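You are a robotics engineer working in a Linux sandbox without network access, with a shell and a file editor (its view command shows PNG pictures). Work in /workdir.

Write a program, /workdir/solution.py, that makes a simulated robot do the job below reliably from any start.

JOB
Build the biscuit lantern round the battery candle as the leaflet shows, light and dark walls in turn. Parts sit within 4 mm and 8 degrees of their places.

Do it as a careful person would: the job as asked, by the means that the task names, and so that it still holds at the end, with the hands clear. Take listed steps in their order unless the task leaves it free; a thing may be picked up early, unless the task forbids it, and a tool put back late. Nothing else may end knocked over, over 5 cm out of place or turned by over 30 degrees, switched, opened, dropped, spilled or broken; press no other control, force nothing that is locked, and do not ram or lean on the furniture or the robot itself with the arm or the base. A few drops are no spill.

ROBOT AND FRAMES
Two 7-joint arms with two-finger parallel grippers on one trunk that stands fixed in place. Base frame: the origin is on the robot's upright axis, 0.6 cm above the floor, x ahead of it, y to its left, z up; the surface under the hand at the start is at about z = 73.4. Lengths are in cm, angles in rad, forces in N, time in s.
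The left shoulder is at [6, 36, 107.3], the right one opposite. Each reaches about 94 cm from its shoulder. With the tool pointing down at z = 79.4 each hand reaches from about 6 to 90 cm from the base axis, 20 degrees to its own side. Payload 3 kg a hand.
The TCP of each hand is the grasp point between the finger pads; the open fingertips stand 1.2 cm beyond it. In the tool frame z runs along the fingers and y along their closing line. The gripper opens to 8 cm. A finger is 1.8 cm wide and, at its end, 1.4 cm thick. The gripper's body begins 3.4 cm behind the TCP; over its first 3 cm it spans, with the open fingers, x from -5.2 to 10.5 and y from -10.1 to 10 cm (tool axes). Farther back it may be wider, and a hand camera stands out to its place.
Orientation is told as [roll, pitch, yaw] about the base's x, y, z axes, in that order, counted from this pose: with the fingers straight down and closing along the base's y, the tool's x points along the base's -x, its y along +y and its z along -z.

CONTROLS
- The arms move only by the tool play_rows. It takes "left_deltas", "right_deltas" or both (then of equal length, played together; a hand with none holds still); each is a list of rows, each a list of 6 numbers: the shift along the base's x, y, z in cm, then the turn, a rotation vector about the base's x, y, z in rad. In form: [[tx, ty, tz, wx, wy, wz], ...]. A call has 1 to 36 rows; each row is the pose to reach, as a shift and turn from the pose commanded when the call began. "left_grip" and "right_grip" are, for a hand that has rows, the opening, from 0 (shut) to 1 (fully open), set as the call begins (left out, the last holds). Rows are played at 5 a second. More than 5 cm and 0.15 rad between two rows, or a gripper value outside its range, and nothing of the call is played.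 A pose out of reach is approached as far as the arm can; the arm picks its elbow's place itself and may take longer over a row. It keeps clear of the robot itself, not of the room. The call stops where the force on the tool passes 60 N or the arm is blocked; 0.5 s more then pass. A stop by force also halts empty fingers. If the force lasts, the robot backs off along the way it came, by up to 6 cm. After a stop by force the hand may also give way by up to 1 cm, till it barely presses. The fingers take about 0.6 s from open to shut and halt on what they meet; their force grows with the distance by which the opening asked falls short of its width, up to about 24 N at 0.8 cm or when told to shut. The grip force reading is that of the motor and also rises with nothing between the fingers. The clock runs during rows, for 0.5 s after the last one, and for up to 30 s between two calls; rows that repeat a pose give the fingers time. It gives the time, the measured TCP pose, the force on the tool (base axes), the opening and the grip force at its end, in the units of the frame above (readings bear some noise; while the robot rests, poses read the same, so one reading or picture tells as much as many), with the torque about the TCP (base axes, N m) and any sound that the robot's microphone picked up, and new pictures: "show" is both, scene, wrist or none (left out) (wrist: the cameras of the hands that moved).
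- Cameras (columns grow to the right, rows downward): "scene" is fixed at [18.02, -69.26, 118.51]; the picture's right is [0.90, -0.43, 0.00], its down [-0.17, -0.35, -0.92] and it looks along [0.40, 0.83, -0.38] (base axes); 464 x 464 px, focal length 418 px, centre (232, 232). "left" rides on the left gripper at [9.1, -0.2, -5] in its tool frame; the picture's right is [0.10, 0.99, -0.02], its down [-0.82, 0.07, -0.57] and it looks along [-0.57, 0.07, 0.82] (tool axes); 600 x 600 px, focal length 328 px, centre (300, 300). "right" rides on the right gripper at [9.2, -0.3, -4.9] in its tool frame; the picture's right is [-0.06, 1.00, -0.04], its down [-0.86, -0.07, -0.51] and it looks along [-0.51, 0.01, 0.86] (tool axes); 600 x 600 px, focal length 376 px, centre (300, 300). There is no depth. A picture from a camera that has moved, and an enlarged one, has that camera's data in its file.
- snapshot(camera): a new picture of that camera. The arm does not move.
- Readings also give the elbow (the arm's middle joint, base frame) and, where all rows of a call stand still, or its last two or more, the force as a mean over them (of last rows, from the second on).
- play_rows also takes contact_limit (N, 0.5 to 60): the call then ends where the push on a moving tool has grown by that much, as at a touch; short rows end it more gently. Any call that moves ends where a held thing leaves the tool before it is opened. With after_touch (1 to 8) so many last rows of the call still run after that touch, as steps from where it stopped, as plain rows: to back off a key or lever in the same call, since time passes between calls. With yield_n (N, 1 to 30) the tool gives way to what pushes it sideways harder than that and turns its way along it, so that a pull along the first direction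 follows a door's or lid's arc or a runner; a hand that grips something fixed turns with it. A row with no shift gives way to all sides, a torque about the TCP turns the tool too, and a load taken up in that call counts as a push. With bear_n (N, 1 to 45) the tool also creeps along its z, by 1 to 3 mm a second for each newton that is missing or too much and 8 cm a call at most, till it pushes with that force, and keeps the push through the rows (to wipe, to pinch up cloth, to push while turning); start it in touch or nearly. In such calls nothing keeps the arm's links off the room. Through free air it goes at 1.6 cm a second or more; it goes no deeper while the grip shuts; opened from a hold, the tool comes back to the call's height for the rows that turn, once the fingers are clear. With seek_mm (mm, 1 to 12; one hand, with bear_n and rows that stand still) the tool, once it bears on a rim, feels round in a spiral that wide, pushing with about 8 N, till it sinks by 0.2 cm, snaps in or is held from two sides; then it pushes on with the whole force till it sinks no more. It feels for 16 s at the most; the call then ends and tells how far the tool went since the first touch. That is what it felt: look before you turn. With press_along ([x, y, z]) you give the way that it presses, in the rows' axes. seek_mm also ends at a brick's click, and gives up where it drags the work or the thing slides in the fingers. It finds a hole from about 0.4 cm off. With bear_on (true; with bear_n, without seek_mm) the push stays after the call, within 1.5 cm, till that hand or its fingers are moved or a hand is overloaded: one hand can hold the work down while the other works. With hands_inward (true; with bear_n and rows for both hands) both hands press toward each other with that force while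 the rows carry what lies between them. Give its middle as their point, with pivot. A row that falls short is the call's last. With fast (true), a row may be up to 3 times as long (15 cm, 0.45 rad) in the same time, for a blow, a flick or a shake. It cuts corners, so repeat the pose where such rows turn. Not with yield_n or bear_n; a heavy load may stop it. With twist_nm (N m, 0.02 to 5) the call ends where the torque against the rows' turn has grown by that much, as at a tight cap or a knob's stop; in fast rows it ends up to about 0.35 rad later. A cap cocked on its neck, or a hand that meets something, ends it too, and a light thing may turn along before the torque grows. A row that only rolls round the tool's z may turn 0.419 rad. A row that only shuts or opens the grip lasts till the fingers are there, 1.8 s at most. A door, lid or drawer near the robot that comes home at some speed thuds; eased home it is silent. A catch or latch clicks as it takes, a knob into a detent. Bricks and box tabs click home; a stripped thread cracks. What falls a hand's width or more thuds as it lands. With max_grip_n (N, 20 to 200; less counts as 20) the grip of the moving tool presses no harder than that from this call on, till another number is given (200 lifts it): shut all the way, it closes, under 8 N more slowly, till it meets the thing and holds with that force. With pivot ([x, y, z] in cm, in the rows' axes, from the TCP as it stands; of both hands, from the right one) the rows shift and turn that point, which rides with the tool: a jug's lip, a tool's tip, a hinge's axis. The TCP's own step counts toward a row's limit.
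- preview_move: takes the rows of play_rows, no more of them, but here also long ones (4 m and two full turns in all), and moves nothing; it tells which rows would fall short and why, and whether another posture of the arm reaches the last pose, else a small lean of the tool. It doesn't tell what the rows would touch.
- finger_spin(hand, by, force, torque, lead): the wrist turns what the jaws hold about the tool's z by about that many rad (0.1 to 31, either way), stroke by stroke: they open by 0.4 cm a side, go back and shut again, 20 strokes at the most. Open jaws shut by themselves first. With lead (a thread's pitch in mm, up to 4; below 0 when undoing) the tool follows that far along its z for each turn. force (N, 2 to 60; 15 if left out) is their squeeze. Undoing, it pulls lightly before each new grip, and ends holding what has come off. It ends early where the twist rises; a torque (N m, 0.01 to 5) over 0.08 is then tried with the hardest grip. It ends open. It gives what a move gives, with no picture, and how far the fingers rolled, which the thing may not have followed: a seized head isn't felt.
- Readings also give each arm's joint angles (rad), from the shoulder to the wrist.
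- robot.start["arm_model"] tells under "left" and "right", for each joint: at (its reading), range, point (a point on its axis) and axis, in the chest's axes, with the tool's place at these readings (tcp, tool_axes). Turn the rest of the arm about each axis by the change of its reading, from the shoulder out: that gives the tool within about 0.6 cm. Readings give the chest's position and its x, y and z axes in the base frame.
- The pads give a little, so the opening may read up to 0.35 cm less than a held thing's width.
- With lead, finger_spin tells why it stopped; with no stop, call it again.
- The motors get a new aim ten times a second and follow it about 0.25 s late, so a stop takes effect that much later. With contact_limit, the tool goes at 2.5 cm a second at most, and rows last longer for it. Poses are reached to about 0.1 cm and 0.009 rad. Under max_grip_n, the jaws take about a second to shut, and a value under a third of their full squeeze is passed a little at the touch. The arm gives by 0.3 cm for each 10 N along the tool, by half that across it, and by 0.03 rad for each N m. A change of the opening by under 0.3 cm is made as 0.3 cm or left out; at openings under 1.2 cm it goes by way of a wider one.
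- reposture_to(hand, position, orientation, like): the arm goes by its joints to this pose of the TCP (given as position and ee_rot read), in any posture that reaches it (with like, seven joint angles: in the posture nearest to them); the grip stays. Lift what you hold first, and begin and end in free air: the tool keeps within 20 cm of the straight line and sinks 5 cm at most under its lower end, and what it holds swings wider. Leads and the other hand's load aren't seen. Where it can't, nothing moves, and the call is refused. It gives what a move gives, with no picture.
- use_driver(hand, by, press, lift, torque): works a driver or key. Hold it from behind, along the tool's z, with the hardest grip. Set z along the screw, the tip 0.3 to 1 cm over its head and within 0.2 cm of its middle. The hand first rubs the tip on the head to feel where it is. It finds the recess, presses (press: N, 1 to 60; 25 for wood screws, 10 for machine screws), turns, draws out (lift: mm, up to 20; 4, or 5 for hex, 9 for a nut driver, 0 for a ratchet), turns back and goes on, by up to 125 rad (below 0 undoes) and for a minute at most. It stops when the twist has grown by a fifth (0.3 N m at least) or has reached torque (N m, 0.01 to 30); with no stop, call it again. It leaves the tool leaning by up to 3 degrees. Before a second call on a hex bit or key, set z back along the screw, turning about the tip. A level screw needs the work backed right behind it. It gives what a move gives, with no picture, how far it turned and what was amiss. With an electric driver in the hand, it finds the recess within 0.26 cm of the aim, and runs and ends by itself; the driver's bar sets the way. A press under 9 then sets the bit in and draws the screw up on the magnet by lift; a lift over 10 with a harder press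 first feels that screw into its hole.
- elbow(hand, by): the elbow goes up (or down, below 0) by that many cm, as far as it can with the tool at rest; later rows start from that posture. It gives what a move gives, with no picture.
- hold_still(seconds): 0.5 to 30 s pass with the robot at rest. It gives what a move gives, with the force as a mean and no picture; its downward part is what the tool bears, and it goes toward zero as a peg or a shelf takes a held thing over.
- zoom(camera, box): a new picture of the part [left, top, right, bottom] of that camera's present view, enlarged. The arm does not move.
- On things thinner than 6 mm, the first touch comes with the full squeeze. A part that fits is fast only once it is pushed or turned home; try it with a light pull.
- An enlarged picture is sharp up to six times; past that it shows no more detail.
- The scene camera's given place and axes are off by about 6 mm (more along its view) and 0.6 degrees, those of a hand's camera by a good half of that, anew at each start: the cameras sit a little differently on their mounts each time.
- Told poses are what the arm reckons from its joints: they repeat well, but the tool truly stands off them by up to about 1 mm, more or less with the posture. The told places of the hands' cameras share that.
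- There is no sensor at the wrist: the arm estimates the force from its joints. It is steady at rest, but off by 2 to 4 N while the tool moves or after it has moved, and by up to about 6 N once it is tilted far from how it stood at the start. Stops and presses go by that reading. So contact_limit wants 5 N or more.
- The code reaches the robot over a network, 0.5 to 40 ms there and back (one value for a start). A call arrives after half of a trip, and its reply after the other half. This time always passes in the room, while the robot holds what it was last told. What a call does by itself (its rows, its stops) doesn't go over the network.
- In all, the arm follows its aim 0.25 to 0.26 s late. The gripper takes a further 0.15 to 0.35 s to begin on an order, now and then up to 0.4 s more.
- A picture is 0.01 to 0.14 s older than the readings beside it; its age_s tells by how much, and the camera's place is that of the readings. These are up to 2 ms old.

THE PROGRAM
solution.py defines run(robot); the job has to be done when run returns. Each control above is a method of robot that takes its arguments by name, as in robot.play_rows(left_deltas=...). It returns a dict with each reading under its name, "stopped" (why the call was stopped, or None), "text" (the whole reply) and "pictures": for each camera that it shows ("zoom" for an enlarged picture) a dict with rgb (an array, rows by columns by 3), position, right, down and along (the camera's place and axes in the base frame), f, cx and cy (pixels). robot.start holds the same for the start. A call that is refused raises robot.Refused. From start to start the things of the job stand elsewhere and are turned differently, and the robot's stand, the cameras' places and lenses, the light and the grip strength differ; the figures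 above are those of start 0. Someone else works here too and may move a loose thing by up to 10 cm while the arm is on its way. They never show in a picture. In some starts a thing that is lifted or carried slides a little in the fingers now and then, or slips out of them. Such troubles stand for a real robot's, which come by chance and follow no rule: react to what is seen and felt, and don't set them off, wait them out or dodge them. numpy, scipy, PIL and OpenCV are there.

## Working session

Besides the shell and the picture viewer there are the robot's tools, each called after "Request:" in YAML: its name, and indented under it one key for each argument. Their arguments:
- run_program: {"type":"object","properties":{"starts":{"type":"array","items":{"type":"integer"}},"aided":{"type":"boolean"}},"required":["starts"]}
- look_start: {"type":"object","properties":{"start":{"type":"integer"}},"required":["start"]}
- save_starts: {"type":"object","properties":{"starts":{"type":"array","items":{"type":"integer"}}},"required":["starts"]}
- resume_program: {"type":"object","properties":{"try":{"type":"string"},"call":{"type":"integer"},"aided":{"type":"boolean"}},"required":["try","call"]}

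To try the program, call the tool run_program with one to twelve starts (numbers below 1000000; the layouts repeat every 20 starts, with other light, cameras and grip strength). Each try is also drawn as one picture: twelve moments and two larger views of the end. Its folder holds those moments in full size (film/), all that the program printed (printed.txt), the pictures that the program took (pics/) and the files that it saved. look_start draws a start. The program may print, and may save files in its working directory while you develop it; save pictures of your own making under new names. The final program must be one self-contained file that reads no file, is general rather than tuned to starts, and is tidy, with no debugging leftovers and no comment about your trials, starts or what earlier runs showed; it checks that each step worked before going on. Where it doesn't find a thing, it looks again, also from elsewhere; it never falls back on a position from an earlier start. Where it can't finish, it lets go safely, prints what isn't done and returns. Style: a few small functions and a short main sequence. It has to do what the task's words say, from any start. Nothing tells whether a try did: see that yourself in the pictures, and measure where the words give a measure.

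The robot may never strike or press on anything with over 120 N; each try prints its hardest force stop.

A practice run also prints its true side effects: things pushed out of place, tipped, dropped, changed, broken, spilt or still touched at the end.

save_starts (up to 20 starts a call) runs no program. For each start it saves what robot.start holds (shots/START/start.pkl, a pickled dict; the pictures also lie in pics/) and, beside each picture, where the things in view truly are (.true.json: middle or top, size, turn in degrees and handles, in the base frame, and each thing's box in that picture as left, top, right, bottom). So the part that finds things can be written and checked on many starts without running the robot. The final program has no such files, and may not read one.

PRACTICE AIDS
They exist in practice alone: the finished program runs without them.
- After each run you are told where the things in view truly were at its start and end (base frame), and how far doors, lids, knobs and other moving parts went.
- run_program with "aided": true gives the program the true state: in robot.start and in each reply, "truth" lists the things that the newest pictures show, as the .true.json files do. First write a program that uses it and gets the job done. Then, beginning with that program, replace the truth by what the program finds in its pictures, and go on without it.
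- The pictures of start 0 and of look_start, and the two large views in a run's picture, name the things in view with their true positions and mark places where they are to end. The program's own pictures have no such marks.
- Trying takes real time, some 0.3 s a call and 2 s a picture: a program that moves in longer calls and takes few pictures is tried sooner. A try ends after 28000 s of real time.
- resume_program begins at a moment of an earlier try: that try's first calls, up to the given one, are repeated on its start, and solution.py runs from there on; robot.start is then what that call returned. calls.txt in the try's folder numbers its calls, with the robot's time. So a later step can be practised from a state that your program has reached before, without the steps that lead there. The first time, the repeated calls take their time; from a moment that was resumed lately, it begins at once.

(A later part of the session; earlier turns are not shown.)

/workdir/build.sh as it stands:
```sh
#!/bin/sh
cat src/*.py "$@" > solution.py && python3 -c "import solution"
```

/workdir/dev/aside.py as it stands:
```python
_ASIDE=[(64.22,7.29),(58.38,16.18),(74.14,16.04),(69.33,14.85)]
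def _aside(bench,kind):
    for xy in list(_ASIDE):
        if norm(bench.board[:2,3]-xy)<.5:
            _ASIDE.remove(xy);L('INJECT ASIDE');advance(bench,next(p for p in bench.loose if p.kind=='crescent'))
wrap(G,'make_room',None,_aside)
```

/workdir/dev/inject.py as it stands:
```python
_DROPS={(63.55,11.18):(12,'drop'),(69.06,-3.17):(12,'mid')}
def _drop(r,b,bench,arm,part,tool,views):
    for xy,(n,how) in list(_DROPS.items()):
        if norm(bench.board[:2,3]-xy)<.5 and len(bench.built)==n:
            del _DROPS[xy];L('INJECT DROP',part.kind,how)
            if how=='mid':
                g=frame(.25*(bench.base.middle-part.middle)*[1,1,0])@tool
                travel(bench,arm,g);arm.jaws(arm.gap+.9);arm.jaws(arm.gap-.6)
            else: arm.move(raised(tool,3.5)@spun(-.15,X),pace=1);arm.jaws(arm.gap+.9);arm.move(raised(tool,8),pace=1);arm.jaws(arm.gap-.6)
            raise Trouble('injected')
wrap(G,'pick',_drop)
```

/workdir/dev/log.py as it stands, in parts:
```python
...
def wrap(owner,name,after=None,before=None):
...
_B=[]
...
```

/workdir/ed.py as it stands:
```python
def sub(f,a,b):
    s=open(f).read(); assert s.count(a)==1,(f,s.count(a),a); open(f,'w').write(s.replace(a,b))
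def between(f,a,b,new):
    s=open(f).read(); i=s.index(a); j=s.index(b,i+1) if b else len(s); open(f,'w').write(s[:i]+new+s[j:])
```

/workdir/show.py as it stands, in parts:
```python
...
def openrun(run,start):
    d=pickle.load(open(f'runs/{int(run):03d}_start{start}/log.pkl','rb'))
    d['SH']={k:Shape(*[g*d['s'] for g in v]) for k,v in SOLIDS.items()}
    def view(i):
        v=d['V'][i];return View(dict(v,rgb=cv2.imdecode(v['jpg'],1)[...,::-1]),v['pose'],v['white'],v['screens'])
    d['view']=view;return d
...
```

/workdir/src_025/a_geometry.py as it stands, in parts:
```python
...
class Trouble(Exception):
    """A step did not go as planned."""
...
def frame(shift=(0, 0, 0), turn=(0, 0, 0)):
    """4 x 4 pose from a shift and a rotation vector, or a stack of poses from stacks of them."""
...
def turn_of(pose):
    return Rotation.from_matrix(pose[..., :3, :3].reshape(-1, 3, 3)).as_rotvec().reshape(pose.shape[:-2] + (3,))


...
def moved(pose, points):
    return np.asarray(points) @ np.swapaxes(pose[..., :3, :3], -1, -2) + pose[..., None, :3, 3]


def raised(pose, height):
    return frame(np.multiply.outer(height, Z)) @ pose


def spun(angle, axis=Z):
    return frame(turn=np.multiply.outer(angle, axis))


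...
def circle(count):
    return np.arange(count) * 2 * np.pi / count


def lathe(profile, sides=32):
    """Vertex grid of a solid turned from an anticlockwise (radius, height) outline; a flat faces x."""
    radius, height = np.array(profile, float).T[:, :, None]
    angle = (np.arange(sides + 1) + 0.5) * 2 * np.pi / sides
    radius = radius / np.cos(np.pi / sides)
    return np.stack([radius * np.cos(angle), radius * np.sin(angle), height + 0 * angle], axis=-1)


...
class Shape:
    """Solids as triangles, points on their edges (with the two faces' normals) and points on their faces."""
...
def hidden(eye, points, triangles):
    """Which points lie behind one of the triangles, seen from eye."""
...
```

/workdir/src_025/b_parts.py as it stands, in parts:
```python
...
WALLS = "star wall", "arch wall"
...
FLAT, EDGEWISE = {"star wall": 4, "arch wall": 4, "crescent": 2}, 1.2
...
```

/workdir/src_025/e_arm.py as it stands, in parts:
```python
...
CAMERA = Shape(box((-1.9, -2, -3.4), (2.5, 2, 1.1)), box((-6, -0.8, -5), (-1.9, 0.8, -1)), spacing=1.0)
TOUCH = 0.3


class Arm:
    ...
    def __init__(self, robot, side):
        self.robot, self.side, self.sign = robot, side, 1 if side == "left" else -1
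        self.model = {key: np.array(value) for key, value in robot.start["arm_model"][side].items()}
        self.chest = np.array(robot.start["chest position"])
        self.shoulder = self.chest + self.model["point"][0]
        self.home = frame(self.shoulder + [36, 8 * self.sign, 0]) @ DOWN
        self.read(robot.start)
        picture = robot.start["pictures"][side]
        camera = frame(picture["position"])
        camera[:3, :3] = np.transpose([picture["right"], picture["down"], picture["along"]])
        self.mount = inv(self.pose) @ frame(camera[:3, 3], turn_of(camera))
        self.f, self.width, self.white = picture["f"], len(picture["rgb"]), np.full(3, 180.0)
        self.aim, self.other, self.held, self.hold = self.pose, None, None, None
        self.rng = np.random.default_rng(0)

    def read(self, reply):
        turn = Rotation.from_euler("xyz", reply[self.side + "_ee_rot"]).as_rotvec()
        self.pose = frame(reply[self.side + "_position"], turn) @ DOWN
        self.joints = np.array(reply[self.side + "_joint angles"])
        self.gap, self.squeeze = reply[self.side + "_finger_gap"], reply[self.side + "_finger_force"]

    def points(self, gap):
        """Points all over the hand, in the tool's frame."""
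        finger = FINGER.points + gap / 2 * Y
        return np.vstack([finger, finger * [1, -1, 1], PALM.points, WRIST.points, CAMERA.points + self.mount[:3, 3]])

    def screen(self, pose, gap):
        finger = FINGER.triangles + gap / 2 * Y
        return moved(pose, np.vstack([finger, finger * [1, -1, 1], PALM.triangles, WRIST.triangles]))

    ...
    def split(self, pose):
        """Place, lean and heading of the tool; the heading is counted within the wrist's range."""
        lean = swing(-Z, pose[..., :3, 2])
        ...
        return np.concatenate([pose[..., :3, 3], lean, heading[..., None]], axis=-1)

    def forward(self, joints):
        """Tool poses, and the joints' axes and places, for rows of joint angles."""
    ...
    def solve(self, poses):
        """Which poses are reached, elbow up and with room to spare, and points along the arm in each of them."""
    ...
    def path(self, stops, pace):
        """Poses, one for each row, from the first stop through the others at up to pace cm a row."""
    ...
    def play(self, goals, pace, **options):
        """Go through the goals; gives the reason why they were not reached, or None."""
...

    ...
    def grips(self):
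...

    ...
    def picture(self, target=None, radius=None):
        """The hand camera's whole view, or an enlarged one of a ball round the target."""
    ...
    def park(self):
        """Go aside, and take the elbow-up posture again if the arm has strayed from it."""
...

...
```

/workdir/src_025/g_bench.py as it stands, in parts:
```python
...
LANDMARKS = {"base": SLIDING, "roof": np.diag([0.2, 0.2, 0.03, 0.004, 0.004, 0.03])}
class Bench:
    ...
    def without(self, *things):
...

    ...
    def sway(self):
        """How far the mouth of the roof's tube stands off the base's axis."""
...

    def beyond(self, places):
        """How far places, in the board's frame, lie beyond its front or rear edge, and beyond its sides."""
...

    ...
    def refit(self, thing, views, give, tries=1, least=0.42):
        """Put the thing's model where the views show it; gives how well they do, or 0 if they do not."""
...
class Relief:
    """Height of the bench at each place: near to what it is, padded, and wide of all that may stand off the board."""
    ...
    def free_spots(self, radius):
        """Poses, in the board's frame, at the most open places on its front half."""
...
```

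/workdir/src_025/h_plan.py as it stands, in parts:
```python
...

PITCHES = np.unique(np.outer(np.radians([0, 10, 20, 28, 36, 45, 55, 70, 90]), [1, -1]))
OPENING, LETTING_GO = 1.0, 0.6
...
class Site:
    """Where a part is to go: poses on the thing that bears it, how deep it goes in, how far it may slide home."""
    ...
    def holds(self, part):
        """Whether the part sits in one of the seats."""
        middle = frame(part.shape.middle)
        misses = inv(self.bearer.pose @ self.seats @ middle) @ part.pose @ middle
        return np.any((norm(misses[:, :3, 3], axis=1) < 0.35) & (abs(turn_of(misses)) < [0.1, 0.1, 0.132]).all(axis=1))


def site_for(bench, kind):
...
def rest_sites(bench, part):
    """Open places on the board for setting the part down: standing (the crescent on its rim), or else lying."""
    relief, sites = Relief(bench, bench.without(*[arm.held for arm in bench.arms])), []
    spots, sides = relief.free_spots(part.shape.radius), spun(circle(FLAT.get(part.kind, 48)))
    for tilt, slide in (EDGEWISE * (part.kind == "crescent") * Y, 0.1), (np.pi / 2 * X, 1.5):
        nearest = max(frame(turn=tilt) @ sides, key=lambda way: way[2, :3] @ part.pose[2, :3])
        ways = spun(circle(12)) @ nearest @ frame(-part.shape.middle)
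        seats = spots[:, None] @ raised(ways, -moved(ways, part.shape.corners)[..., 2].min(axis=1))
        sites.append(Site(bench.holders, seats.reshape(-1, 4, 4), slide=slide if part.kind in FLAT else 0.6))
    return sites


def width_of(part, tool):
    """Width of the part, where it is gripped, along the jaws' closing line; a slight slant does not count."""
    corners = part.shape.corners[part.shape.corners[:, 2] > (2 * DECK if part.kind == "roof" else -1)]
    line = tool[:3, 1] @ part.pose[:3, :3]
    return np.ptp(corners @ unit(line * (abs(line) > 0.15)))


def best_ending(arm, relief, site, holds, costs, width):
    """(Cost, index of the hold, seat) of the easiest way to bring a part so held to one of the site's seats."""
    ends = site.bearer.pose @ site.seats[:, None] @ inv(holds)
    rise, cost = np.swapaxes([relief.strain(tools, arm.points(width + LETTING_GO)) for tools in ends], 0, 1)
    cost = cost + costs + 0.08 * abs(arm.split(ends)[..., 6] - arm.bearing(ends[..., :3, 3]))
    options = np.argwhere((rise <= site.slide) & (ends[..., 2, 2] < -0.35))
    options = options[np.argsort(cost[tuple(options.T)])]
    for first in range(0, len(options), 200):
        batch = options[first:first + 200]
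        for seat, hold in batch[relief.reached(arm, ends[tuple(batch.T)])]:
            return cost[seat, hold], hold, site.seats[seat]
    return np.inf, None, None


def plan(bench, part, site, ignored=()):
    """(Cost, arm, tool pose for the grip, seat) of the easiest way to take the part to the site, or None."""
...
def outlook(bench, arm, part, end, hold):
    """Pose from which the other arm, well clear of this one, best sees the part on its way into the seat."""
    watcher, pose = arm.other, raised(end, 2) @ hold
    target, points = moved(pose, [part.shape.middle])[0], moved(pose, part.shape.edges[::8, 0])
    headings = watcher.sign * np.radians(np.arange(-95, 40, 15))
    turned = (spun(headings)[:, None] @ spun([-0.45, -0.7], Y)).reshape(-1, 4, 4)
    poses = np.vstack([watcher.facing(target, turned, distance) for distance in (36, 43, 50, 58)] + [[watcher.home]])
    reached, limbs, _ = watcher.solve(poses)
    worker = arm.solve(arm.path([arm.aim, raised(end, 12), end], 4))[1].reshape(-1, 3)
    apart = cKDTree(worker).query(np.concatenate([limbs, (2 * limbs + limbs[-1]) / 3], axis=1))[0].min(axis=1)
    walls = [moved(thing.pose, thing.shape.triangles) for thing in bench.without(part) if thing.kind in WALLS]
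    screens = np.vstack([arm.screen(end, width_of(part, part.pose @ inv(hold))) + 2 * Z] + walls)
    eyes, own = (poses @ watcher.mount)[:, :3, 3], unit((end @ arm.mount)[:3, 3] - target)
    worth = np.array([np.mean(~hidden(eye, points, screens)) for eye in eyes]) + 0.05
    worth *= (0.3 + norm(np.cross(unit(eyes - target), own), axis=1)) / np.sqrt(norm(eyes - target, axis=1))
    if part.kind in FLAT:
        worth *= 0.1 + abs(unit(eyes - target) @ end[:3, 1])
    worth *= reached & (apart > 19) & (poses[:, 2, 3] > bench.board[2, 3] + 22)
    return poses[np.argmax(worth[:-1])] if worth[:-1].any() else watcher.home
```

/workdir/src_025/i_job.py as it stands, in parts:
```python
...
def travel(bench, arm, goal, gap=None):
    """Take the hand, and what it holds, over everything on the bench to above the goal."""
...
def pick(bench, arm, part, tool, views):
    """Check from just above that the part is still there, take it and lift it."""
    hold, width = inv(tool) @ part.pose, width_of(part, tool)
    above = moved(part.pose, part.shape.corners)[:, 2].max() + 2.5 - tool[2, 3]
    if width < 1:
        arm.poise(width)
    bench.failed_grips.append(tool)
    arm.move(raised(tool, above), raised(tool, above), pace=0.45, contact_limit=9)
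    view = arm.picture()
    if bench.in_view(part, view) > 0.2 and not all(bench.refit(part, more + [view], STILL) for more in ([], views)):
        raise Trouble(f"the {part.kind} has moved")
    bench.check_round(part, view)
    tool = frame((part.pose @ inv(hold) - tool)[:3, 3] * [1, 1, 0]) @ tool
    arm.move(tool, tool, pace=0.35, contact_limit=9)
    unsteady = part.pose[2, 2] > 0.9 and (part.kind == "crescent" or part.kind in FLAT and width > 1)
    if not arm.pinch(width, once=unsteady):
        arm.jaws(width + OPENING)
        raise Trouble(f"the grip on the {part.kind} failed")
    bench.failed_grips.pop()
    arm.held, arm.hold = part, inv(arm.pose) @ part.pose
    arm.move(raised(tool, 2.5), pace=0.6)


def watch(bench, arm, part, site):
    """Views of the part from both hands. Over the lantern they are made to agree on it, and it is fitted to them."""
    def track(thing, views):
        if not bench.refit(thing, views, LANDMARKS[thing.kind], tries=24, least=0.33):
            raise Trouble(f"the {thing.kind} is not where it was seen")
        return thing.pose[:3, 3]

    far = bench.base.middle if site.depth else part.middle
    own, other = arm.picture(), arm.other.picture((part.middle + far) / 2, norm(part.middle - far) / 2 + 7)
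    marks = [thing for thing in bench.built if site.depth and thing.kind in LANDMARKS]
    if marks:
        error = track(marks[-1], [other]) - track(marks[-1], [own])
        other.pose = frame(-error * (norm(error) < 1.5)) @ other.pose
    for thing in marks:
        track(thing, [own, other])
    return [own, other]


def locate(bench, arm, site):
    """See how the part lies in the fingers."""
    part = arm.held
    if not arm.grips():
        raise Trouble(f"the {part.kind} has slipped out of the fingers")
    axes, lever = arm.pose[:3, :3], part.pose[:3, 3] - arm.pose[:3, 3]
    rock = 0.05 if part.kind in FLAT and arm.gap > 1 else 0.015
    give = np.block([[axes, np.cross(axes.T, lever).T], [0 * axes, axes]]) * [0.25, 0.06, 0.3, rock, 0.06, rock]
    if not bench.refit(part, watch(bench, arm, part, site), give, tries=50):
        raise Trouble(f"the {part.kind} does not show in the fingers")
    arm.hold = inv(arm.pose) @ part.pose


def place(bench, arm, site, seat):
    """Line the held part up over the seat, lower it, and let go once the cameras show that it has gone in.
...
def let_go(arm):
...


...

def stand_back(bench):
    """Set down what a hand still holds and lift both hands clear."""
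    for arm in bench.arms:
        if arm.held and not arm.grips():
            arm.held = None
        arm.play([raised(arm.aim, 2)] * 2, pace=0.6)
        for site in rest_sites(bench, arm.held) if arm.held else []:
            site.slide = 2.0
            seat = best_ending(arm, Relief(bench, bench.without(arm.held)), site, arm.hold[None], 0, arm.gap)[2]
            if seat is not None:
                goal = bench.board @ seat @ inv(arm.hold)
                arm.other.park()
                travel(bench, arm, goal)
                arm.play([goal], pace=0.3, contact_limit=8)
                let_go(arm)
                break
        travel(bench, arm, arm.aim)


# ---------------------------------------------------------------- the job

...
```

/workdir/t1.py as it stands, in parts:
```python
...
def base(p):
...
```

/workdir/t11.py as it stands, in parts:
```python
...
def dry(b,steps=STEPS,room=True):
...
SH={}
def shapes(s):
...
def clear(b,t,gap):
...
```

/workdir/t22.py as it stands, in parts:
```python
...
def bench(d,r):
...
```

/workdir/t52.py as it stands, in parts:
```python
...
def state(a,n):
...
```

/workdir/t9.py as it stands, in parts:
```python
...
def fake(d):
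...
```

View /workdir/v/a.jpg

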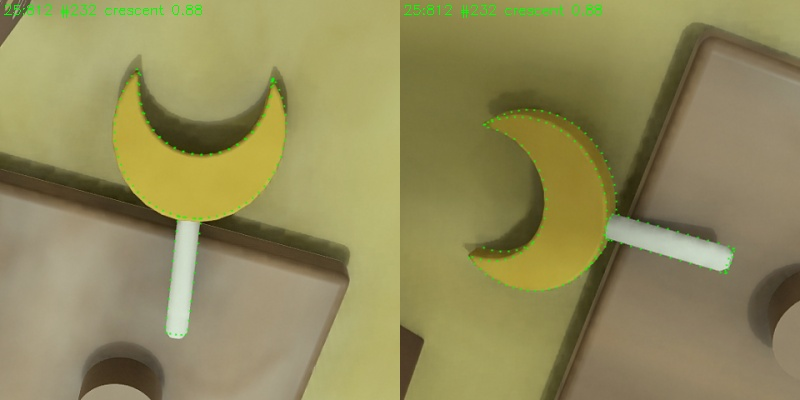

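```bash
cd /workdir && export OMP_NUM_THREADS=1 && python3 - <<'E'
from ed import *
P,J,B,A='src/h_plan.py','src/i_job.py','src/g_bench.py','src/e_arm.py'
sub(P,'[0, 10, 20, 28, 36, 45, 55, 70, 90]','[0, 10, 20, 28, 36, 45, 55, 70, 90, 105, 120]')
sub(P,'''        """Whether the part sits in one of the seats."""
        middle = frame(part.shape.middle)
        misses = inv(self.bearer.pose @ self.seats @ middle) @ part.pose @ middle
        return np.any((norm(misses[:, :3, 3], axis=1) < 0.35) & (abs(turn_of(misses)) < [0.1, 0.1, 0.132]).all(axis=1))
''','''        """Whether the part sits in one of the seats; a wall has to stand plumb for the roof to go in."""
        middle, slant = frame(part.shape.middle), [0.032 if part.kind in WALLS else 0.1, 0.1, 0.132]
        misses = inv(self.bearer.pose @ self.seats @ middle) @ part.pose @ middle
        return np.any((norm(misses[:, :3, 3], axis=1) < 0.35) & (abs(turn_of(misses)) < slant).all(axis=1))
''')
between(P,'    spots, sides = relief','def width_of','''    spots, sides = relief.free_spots(part.shape.radius), spun(np.pi / 2, X) @ spun(circle(FLAT.get(part.kind, 48)))
    standing = spun([EDGEWISE, -EDGEWISE] if part.kind == "crescent" else [0], Y)
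    lying = sides[[np.argmax(sides[:, 2, :3] @ part.pose[2, :3])]]
    for ways, slide in (standing, 0.1), (lying, 1.5):
        ways = (spun(circle(12))[:, None] @ ways).reshape(-1, 4, 4) @ frame(-part.shape.middle)
        seats = spots[:, None] @ raised(ways, -moved(ways, part.shape.corners)[..., 2].min(axis=1))
        sites.append(Site(bench.holders, seats.reshape(-1, 4, 4), slide=slide if part.kind in FLAT else 0.6))
    return sites


''')
sub(P,'''    options = np.argwhere((rise <= site.slide)''','''    cost += 1.5 * np.maximum(arm.sign * ends[..., 1, 2] - 0.35, 0)
    options = np.argwhere((rise <= site.slide)''')
sub(P,'''    worker = arm.solve(arm.path([arm.aim, raised(end, 12), end], 4))[1].reshape(-1, 3)
    apart = cKDTree(worker).query(np.concatenate([limbs, (2 * limbs + limbs[-1]) / 3], axis=1))[0].min(axis=1)
''','''    worker = arm.solve(arm.path([arm.aim, raised(end, 12), end], 4))[1]
    apart = cKDTree(np.vstack(worker)).query(np.hstack([limbs, (2 * limbs + limbs[-1]) / 3]))[0].min(axis=1)
''')
sub(P,'''    screens = np.vstack([arm.screen(end, width_of(part, part.pose @ inv(hold))) + 2 * Z] + walls)
''','''    forearm = [LINK.triangles + point for point in worker[-1, :6]]
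    screens = np.vstack([arm.screen(end, width_of(part, part.pose @ inv(hold))) + 2 * Z] + forearm + walls)
''')
sub(A,'TOUCH = 0.3\n','LINK = Shape(lathe([(0, -9), (8, -4.5), (8, 4.5), (0, 9)], 6), spacing=9)\nTOUCH = 0.3\n')
sub(A,'self.aim, self.other, self.held, self.hold = self.pose, None, None, None','self.aim, self.other, self.held, self.hold, self.source = self.pose, None, None, None, None')
sub(J,'    arm.held, arm.hold = part, inv(arm.pose) @ part.pose\n    arm.move','    arm.held, arm.hold, arm.source = part, inv(arm.pose) @ part.pose, tool\n    arm.move')
between(J,'def watch(','def locate(','''def watch(bench, arm, part, site):
    """Views of the part from both hands; over the lantern, those that show the lantern, made to agree on its place."""
    def track(thing, views):
        return bench.refit(thing, views, LANDMARKS[thing.kind], tries=24, least=0.33)

    far = bench.base.middle if site.depth else part.middle
    views = [arm.other.picture((part.middle + far) / 2, norm(part.middle - far) / 2 + 7), arm.picture()]
    if not site.depth:
        return views
    marks = [thing for thing in bench.built if thing.kind in LANDMARKS]
    places = {view: marks[-1].pose[:3, 3] for view in views if track(marks[-1], [view])}
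    if len(places) == 2 and norm(error := np.subtract(*places.values())) < 1.5:
        views[0].pose = frame(-error) @ views[0].pose
    for thing in marks if places else []:
        track(thing, list(places))
    if not places or norm(bench.sway()) > 1.5:
        raise Trouble("the lantern is not where it was seen")
    return list(places)


''')
between(J,'def stand_back(','# ---------------------------------------------------------------- the job','''def set_down(bench, arm):
    """Put what the hand holds on an open place on the board, or else back where it was taken."""
    relief, goal = Relief(bench, bench.without(arm.held)), arm.source
    for site in rest_sites(bench, arm.held):
        site.slide = 2.0
        seat = best_ending(arm, relief, site, arm.hold[None], 0, arm.gap)[2]
        if seat is not None:
            goal = bench.board @ seat @ inv(arm.hold)
            break
    arm.other.park()
    travel(bench, arm, goal)
    arm.play([goal], pace=0.3, contact_limit=8)
    let_go(arm)


def stand_back(bench):
    """Set down what a hand still holds and lift both hands clear."""
    for arm in bench.arms:
        if arm.held and not arm.grips():
            arm.held = None
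        arm.play([raised(arm.aim, 2)] * 2, pace=0.6)
        if arm.held:
            set_down(bench, arm)
        travel(bench, arm, arm.aim)


''')
E
./build.sh && cat > t63.py <<'E'
from t11 import *
import t11
from t52 import state,openrun
t11.ALL=True
for a,n in ('25:805',241),('25:808',234),('25:814',355),('25:812',232):
    b,p=state(a,n);d=openrun(*a.split(':'));assert p.kind=='crescent',p.kind
    sc=[r for r in d['R'][:n] if r['kind']=='scan']
    if sc:
        P=sc[-1]['points'];keep=b.beyond(moved(inv(b.board),P))[:,1]>1.2
        keep&=cKDTree(moved(p.pose,p.shape.points)/[1,1,2]).query(P/[1,1,2])[0]>1;b.clutter=P[keep]
    r=plan(b,p,site_for(b,'crescent'))
    if r:
        c,arm,tool,seat=r;hold=inv(tool)@p.pose;end=raised(b.base.pose@seat@inv(hold),2.2);arm.aim=raised(tool,10)
        print(a,arm.side,arm.split(end),arm.other.split(outlook(b,arm,p,end,hold)))
    dry(b,['crescent'],False);print(a,*out)
E
python3 t63.py
```

```text
25:805 left [66.31  0.32 94.22 -0.96  0.05  0.    1.52] [ 40.44  -8.76 118.23   0.24  -0.66   0.     0.35]
25:805 cr:l12/55
25:808 left [74.14 16.   95.4  -0.96 -0.    0.    1.58] [ 40.77  -6.99 126.69   0.4   -0.57   0.     0.61]
25:808 cr:l13/55
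25:814 right [69.38 14.8  93.55  0.95  0.11 -0.   -1.46] [ 49.57  22.31 114.15  -0.24  -0.66   0.    -0.35]
25:814 cr:r13/55
25:812 ASIDE(cr:r2/15E$4.3L) cr:r45/45E$4.6
```

```bash
cd /workdir && export OMP_NUM_THREADS=1 && cat > t64.py <<'E'
from show import *
from t9 import fake
for a in sys.argv[1:]:
    d=openrun(*a.split(':'));b=fake(dict(B=d['board'],s=d['s'],SH=d['SH']));o=[]
    for n,r in enumerate(d['R']):
        if r['kind'] in('roof','base') and len(r['views'])==1:
            v=d['V'][r['views'][0]];j=[j for j in d['J'] if j[0]<=v['call']][-1][4];w=b.arms[v['side']=='left'];w.read(j)
            L=w.solve(w.pose[None])[1][0,:6];_,_,P=w.forward(w.joints[None])
            pts=moved(r['after'],b.shapes[r['kind']].points[::50]);h=hidden(v['pose'][:3,3],pts,np.vstack([LINK.triangles+p for p in L])).mean()
            if h>0 or r['q']<.6: o.append(f"#{n} q{r['q']:.2f} h{h:.2f} e{norm(L[0]-P[3,0]):.0f}")
    print(a,*o)
E
python3 t64.py 25:805 25:808 25:814 25:800 25:803 25:817 & python3 t11.py 100 120; wait
```

```text
25:805 #244 q0.77 h0.67 e1 #249 q0.54 h0.98 e1 #254 q0.70 h0.72 e0 #259 q0.37 h0.92 e0 #264 q0.82 h0.58 e1 #269 q0.67 h0.91 e2 #274 q0.39 h0.99 e2
25:808 #237 q0.19 h1.00 e0 #242 q0.19 h0.97 e0 #247 q0.19 h1.00 e1 #252 q0.20 h1.00 e1 #257 q0.20 h0.99 e0 #262 q0.20 h1.00 e1 #267 q0.21 h1.00 e1 #272 q0.20 h1.00 e1
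25:814 #219 q0.09 h0.00 e1 #358 q0.24 h0.61 e1 #363 q0.29 h0.71 e1 #368 q0.11 h0.77 e3 #373 q0.30 h0.74 e1 #378 q0.23 h0.87 e1 #383 q0.30 h0.74 e1 #388 q0.21 h0.81 e2
25:800
25:803
25:817
100 sm:r24/0$2.1 
104 ASIDE(ar:l0/0) la:r1/0$2.2 
105 la:r13/10$2.3 
109 TROUBLE: NO DOME WAS FOUND FAILED [65.  2.] ca(13,9) sm(-18,-14) la(-16,6) ro(7,-22) cr(-15,-26)
115 ASIDE(ar:r0/0!W) 
116 ASIDE(do:r4/28$2.1) 
117 ASIDE(la:r26/28) ASIDE(st:l20/20E$3.0) ASIDE(ar:l0/0) 
118 sm:r17/10$2.1 
```

```bash
cd /workdir && export OMP_NUM_THREADS=1 && sed -i '1s/.*/_ASIDE=[(74.14,16.04),(69.33,14.85)]/' dev/aside.py && cat >> dev/aside.py <<'E'
def _blind(v,b,arm,*a):
    if _B and norm(_B[0].board[:2,3]-(63.05,-1.23))<.5 and arm.other.held: v.rgb=v.rgb*0+120
wrap(Arm,'picture',_blind)
E
sed -i "1s/.*/_DROPS={(63.55,11.18):(12,'drop')}/" dev/inject.py && ./build.sh dev/log.py dev/inject.py dev/aside.py && cp -r src src_026
```

```text
(no output)
```

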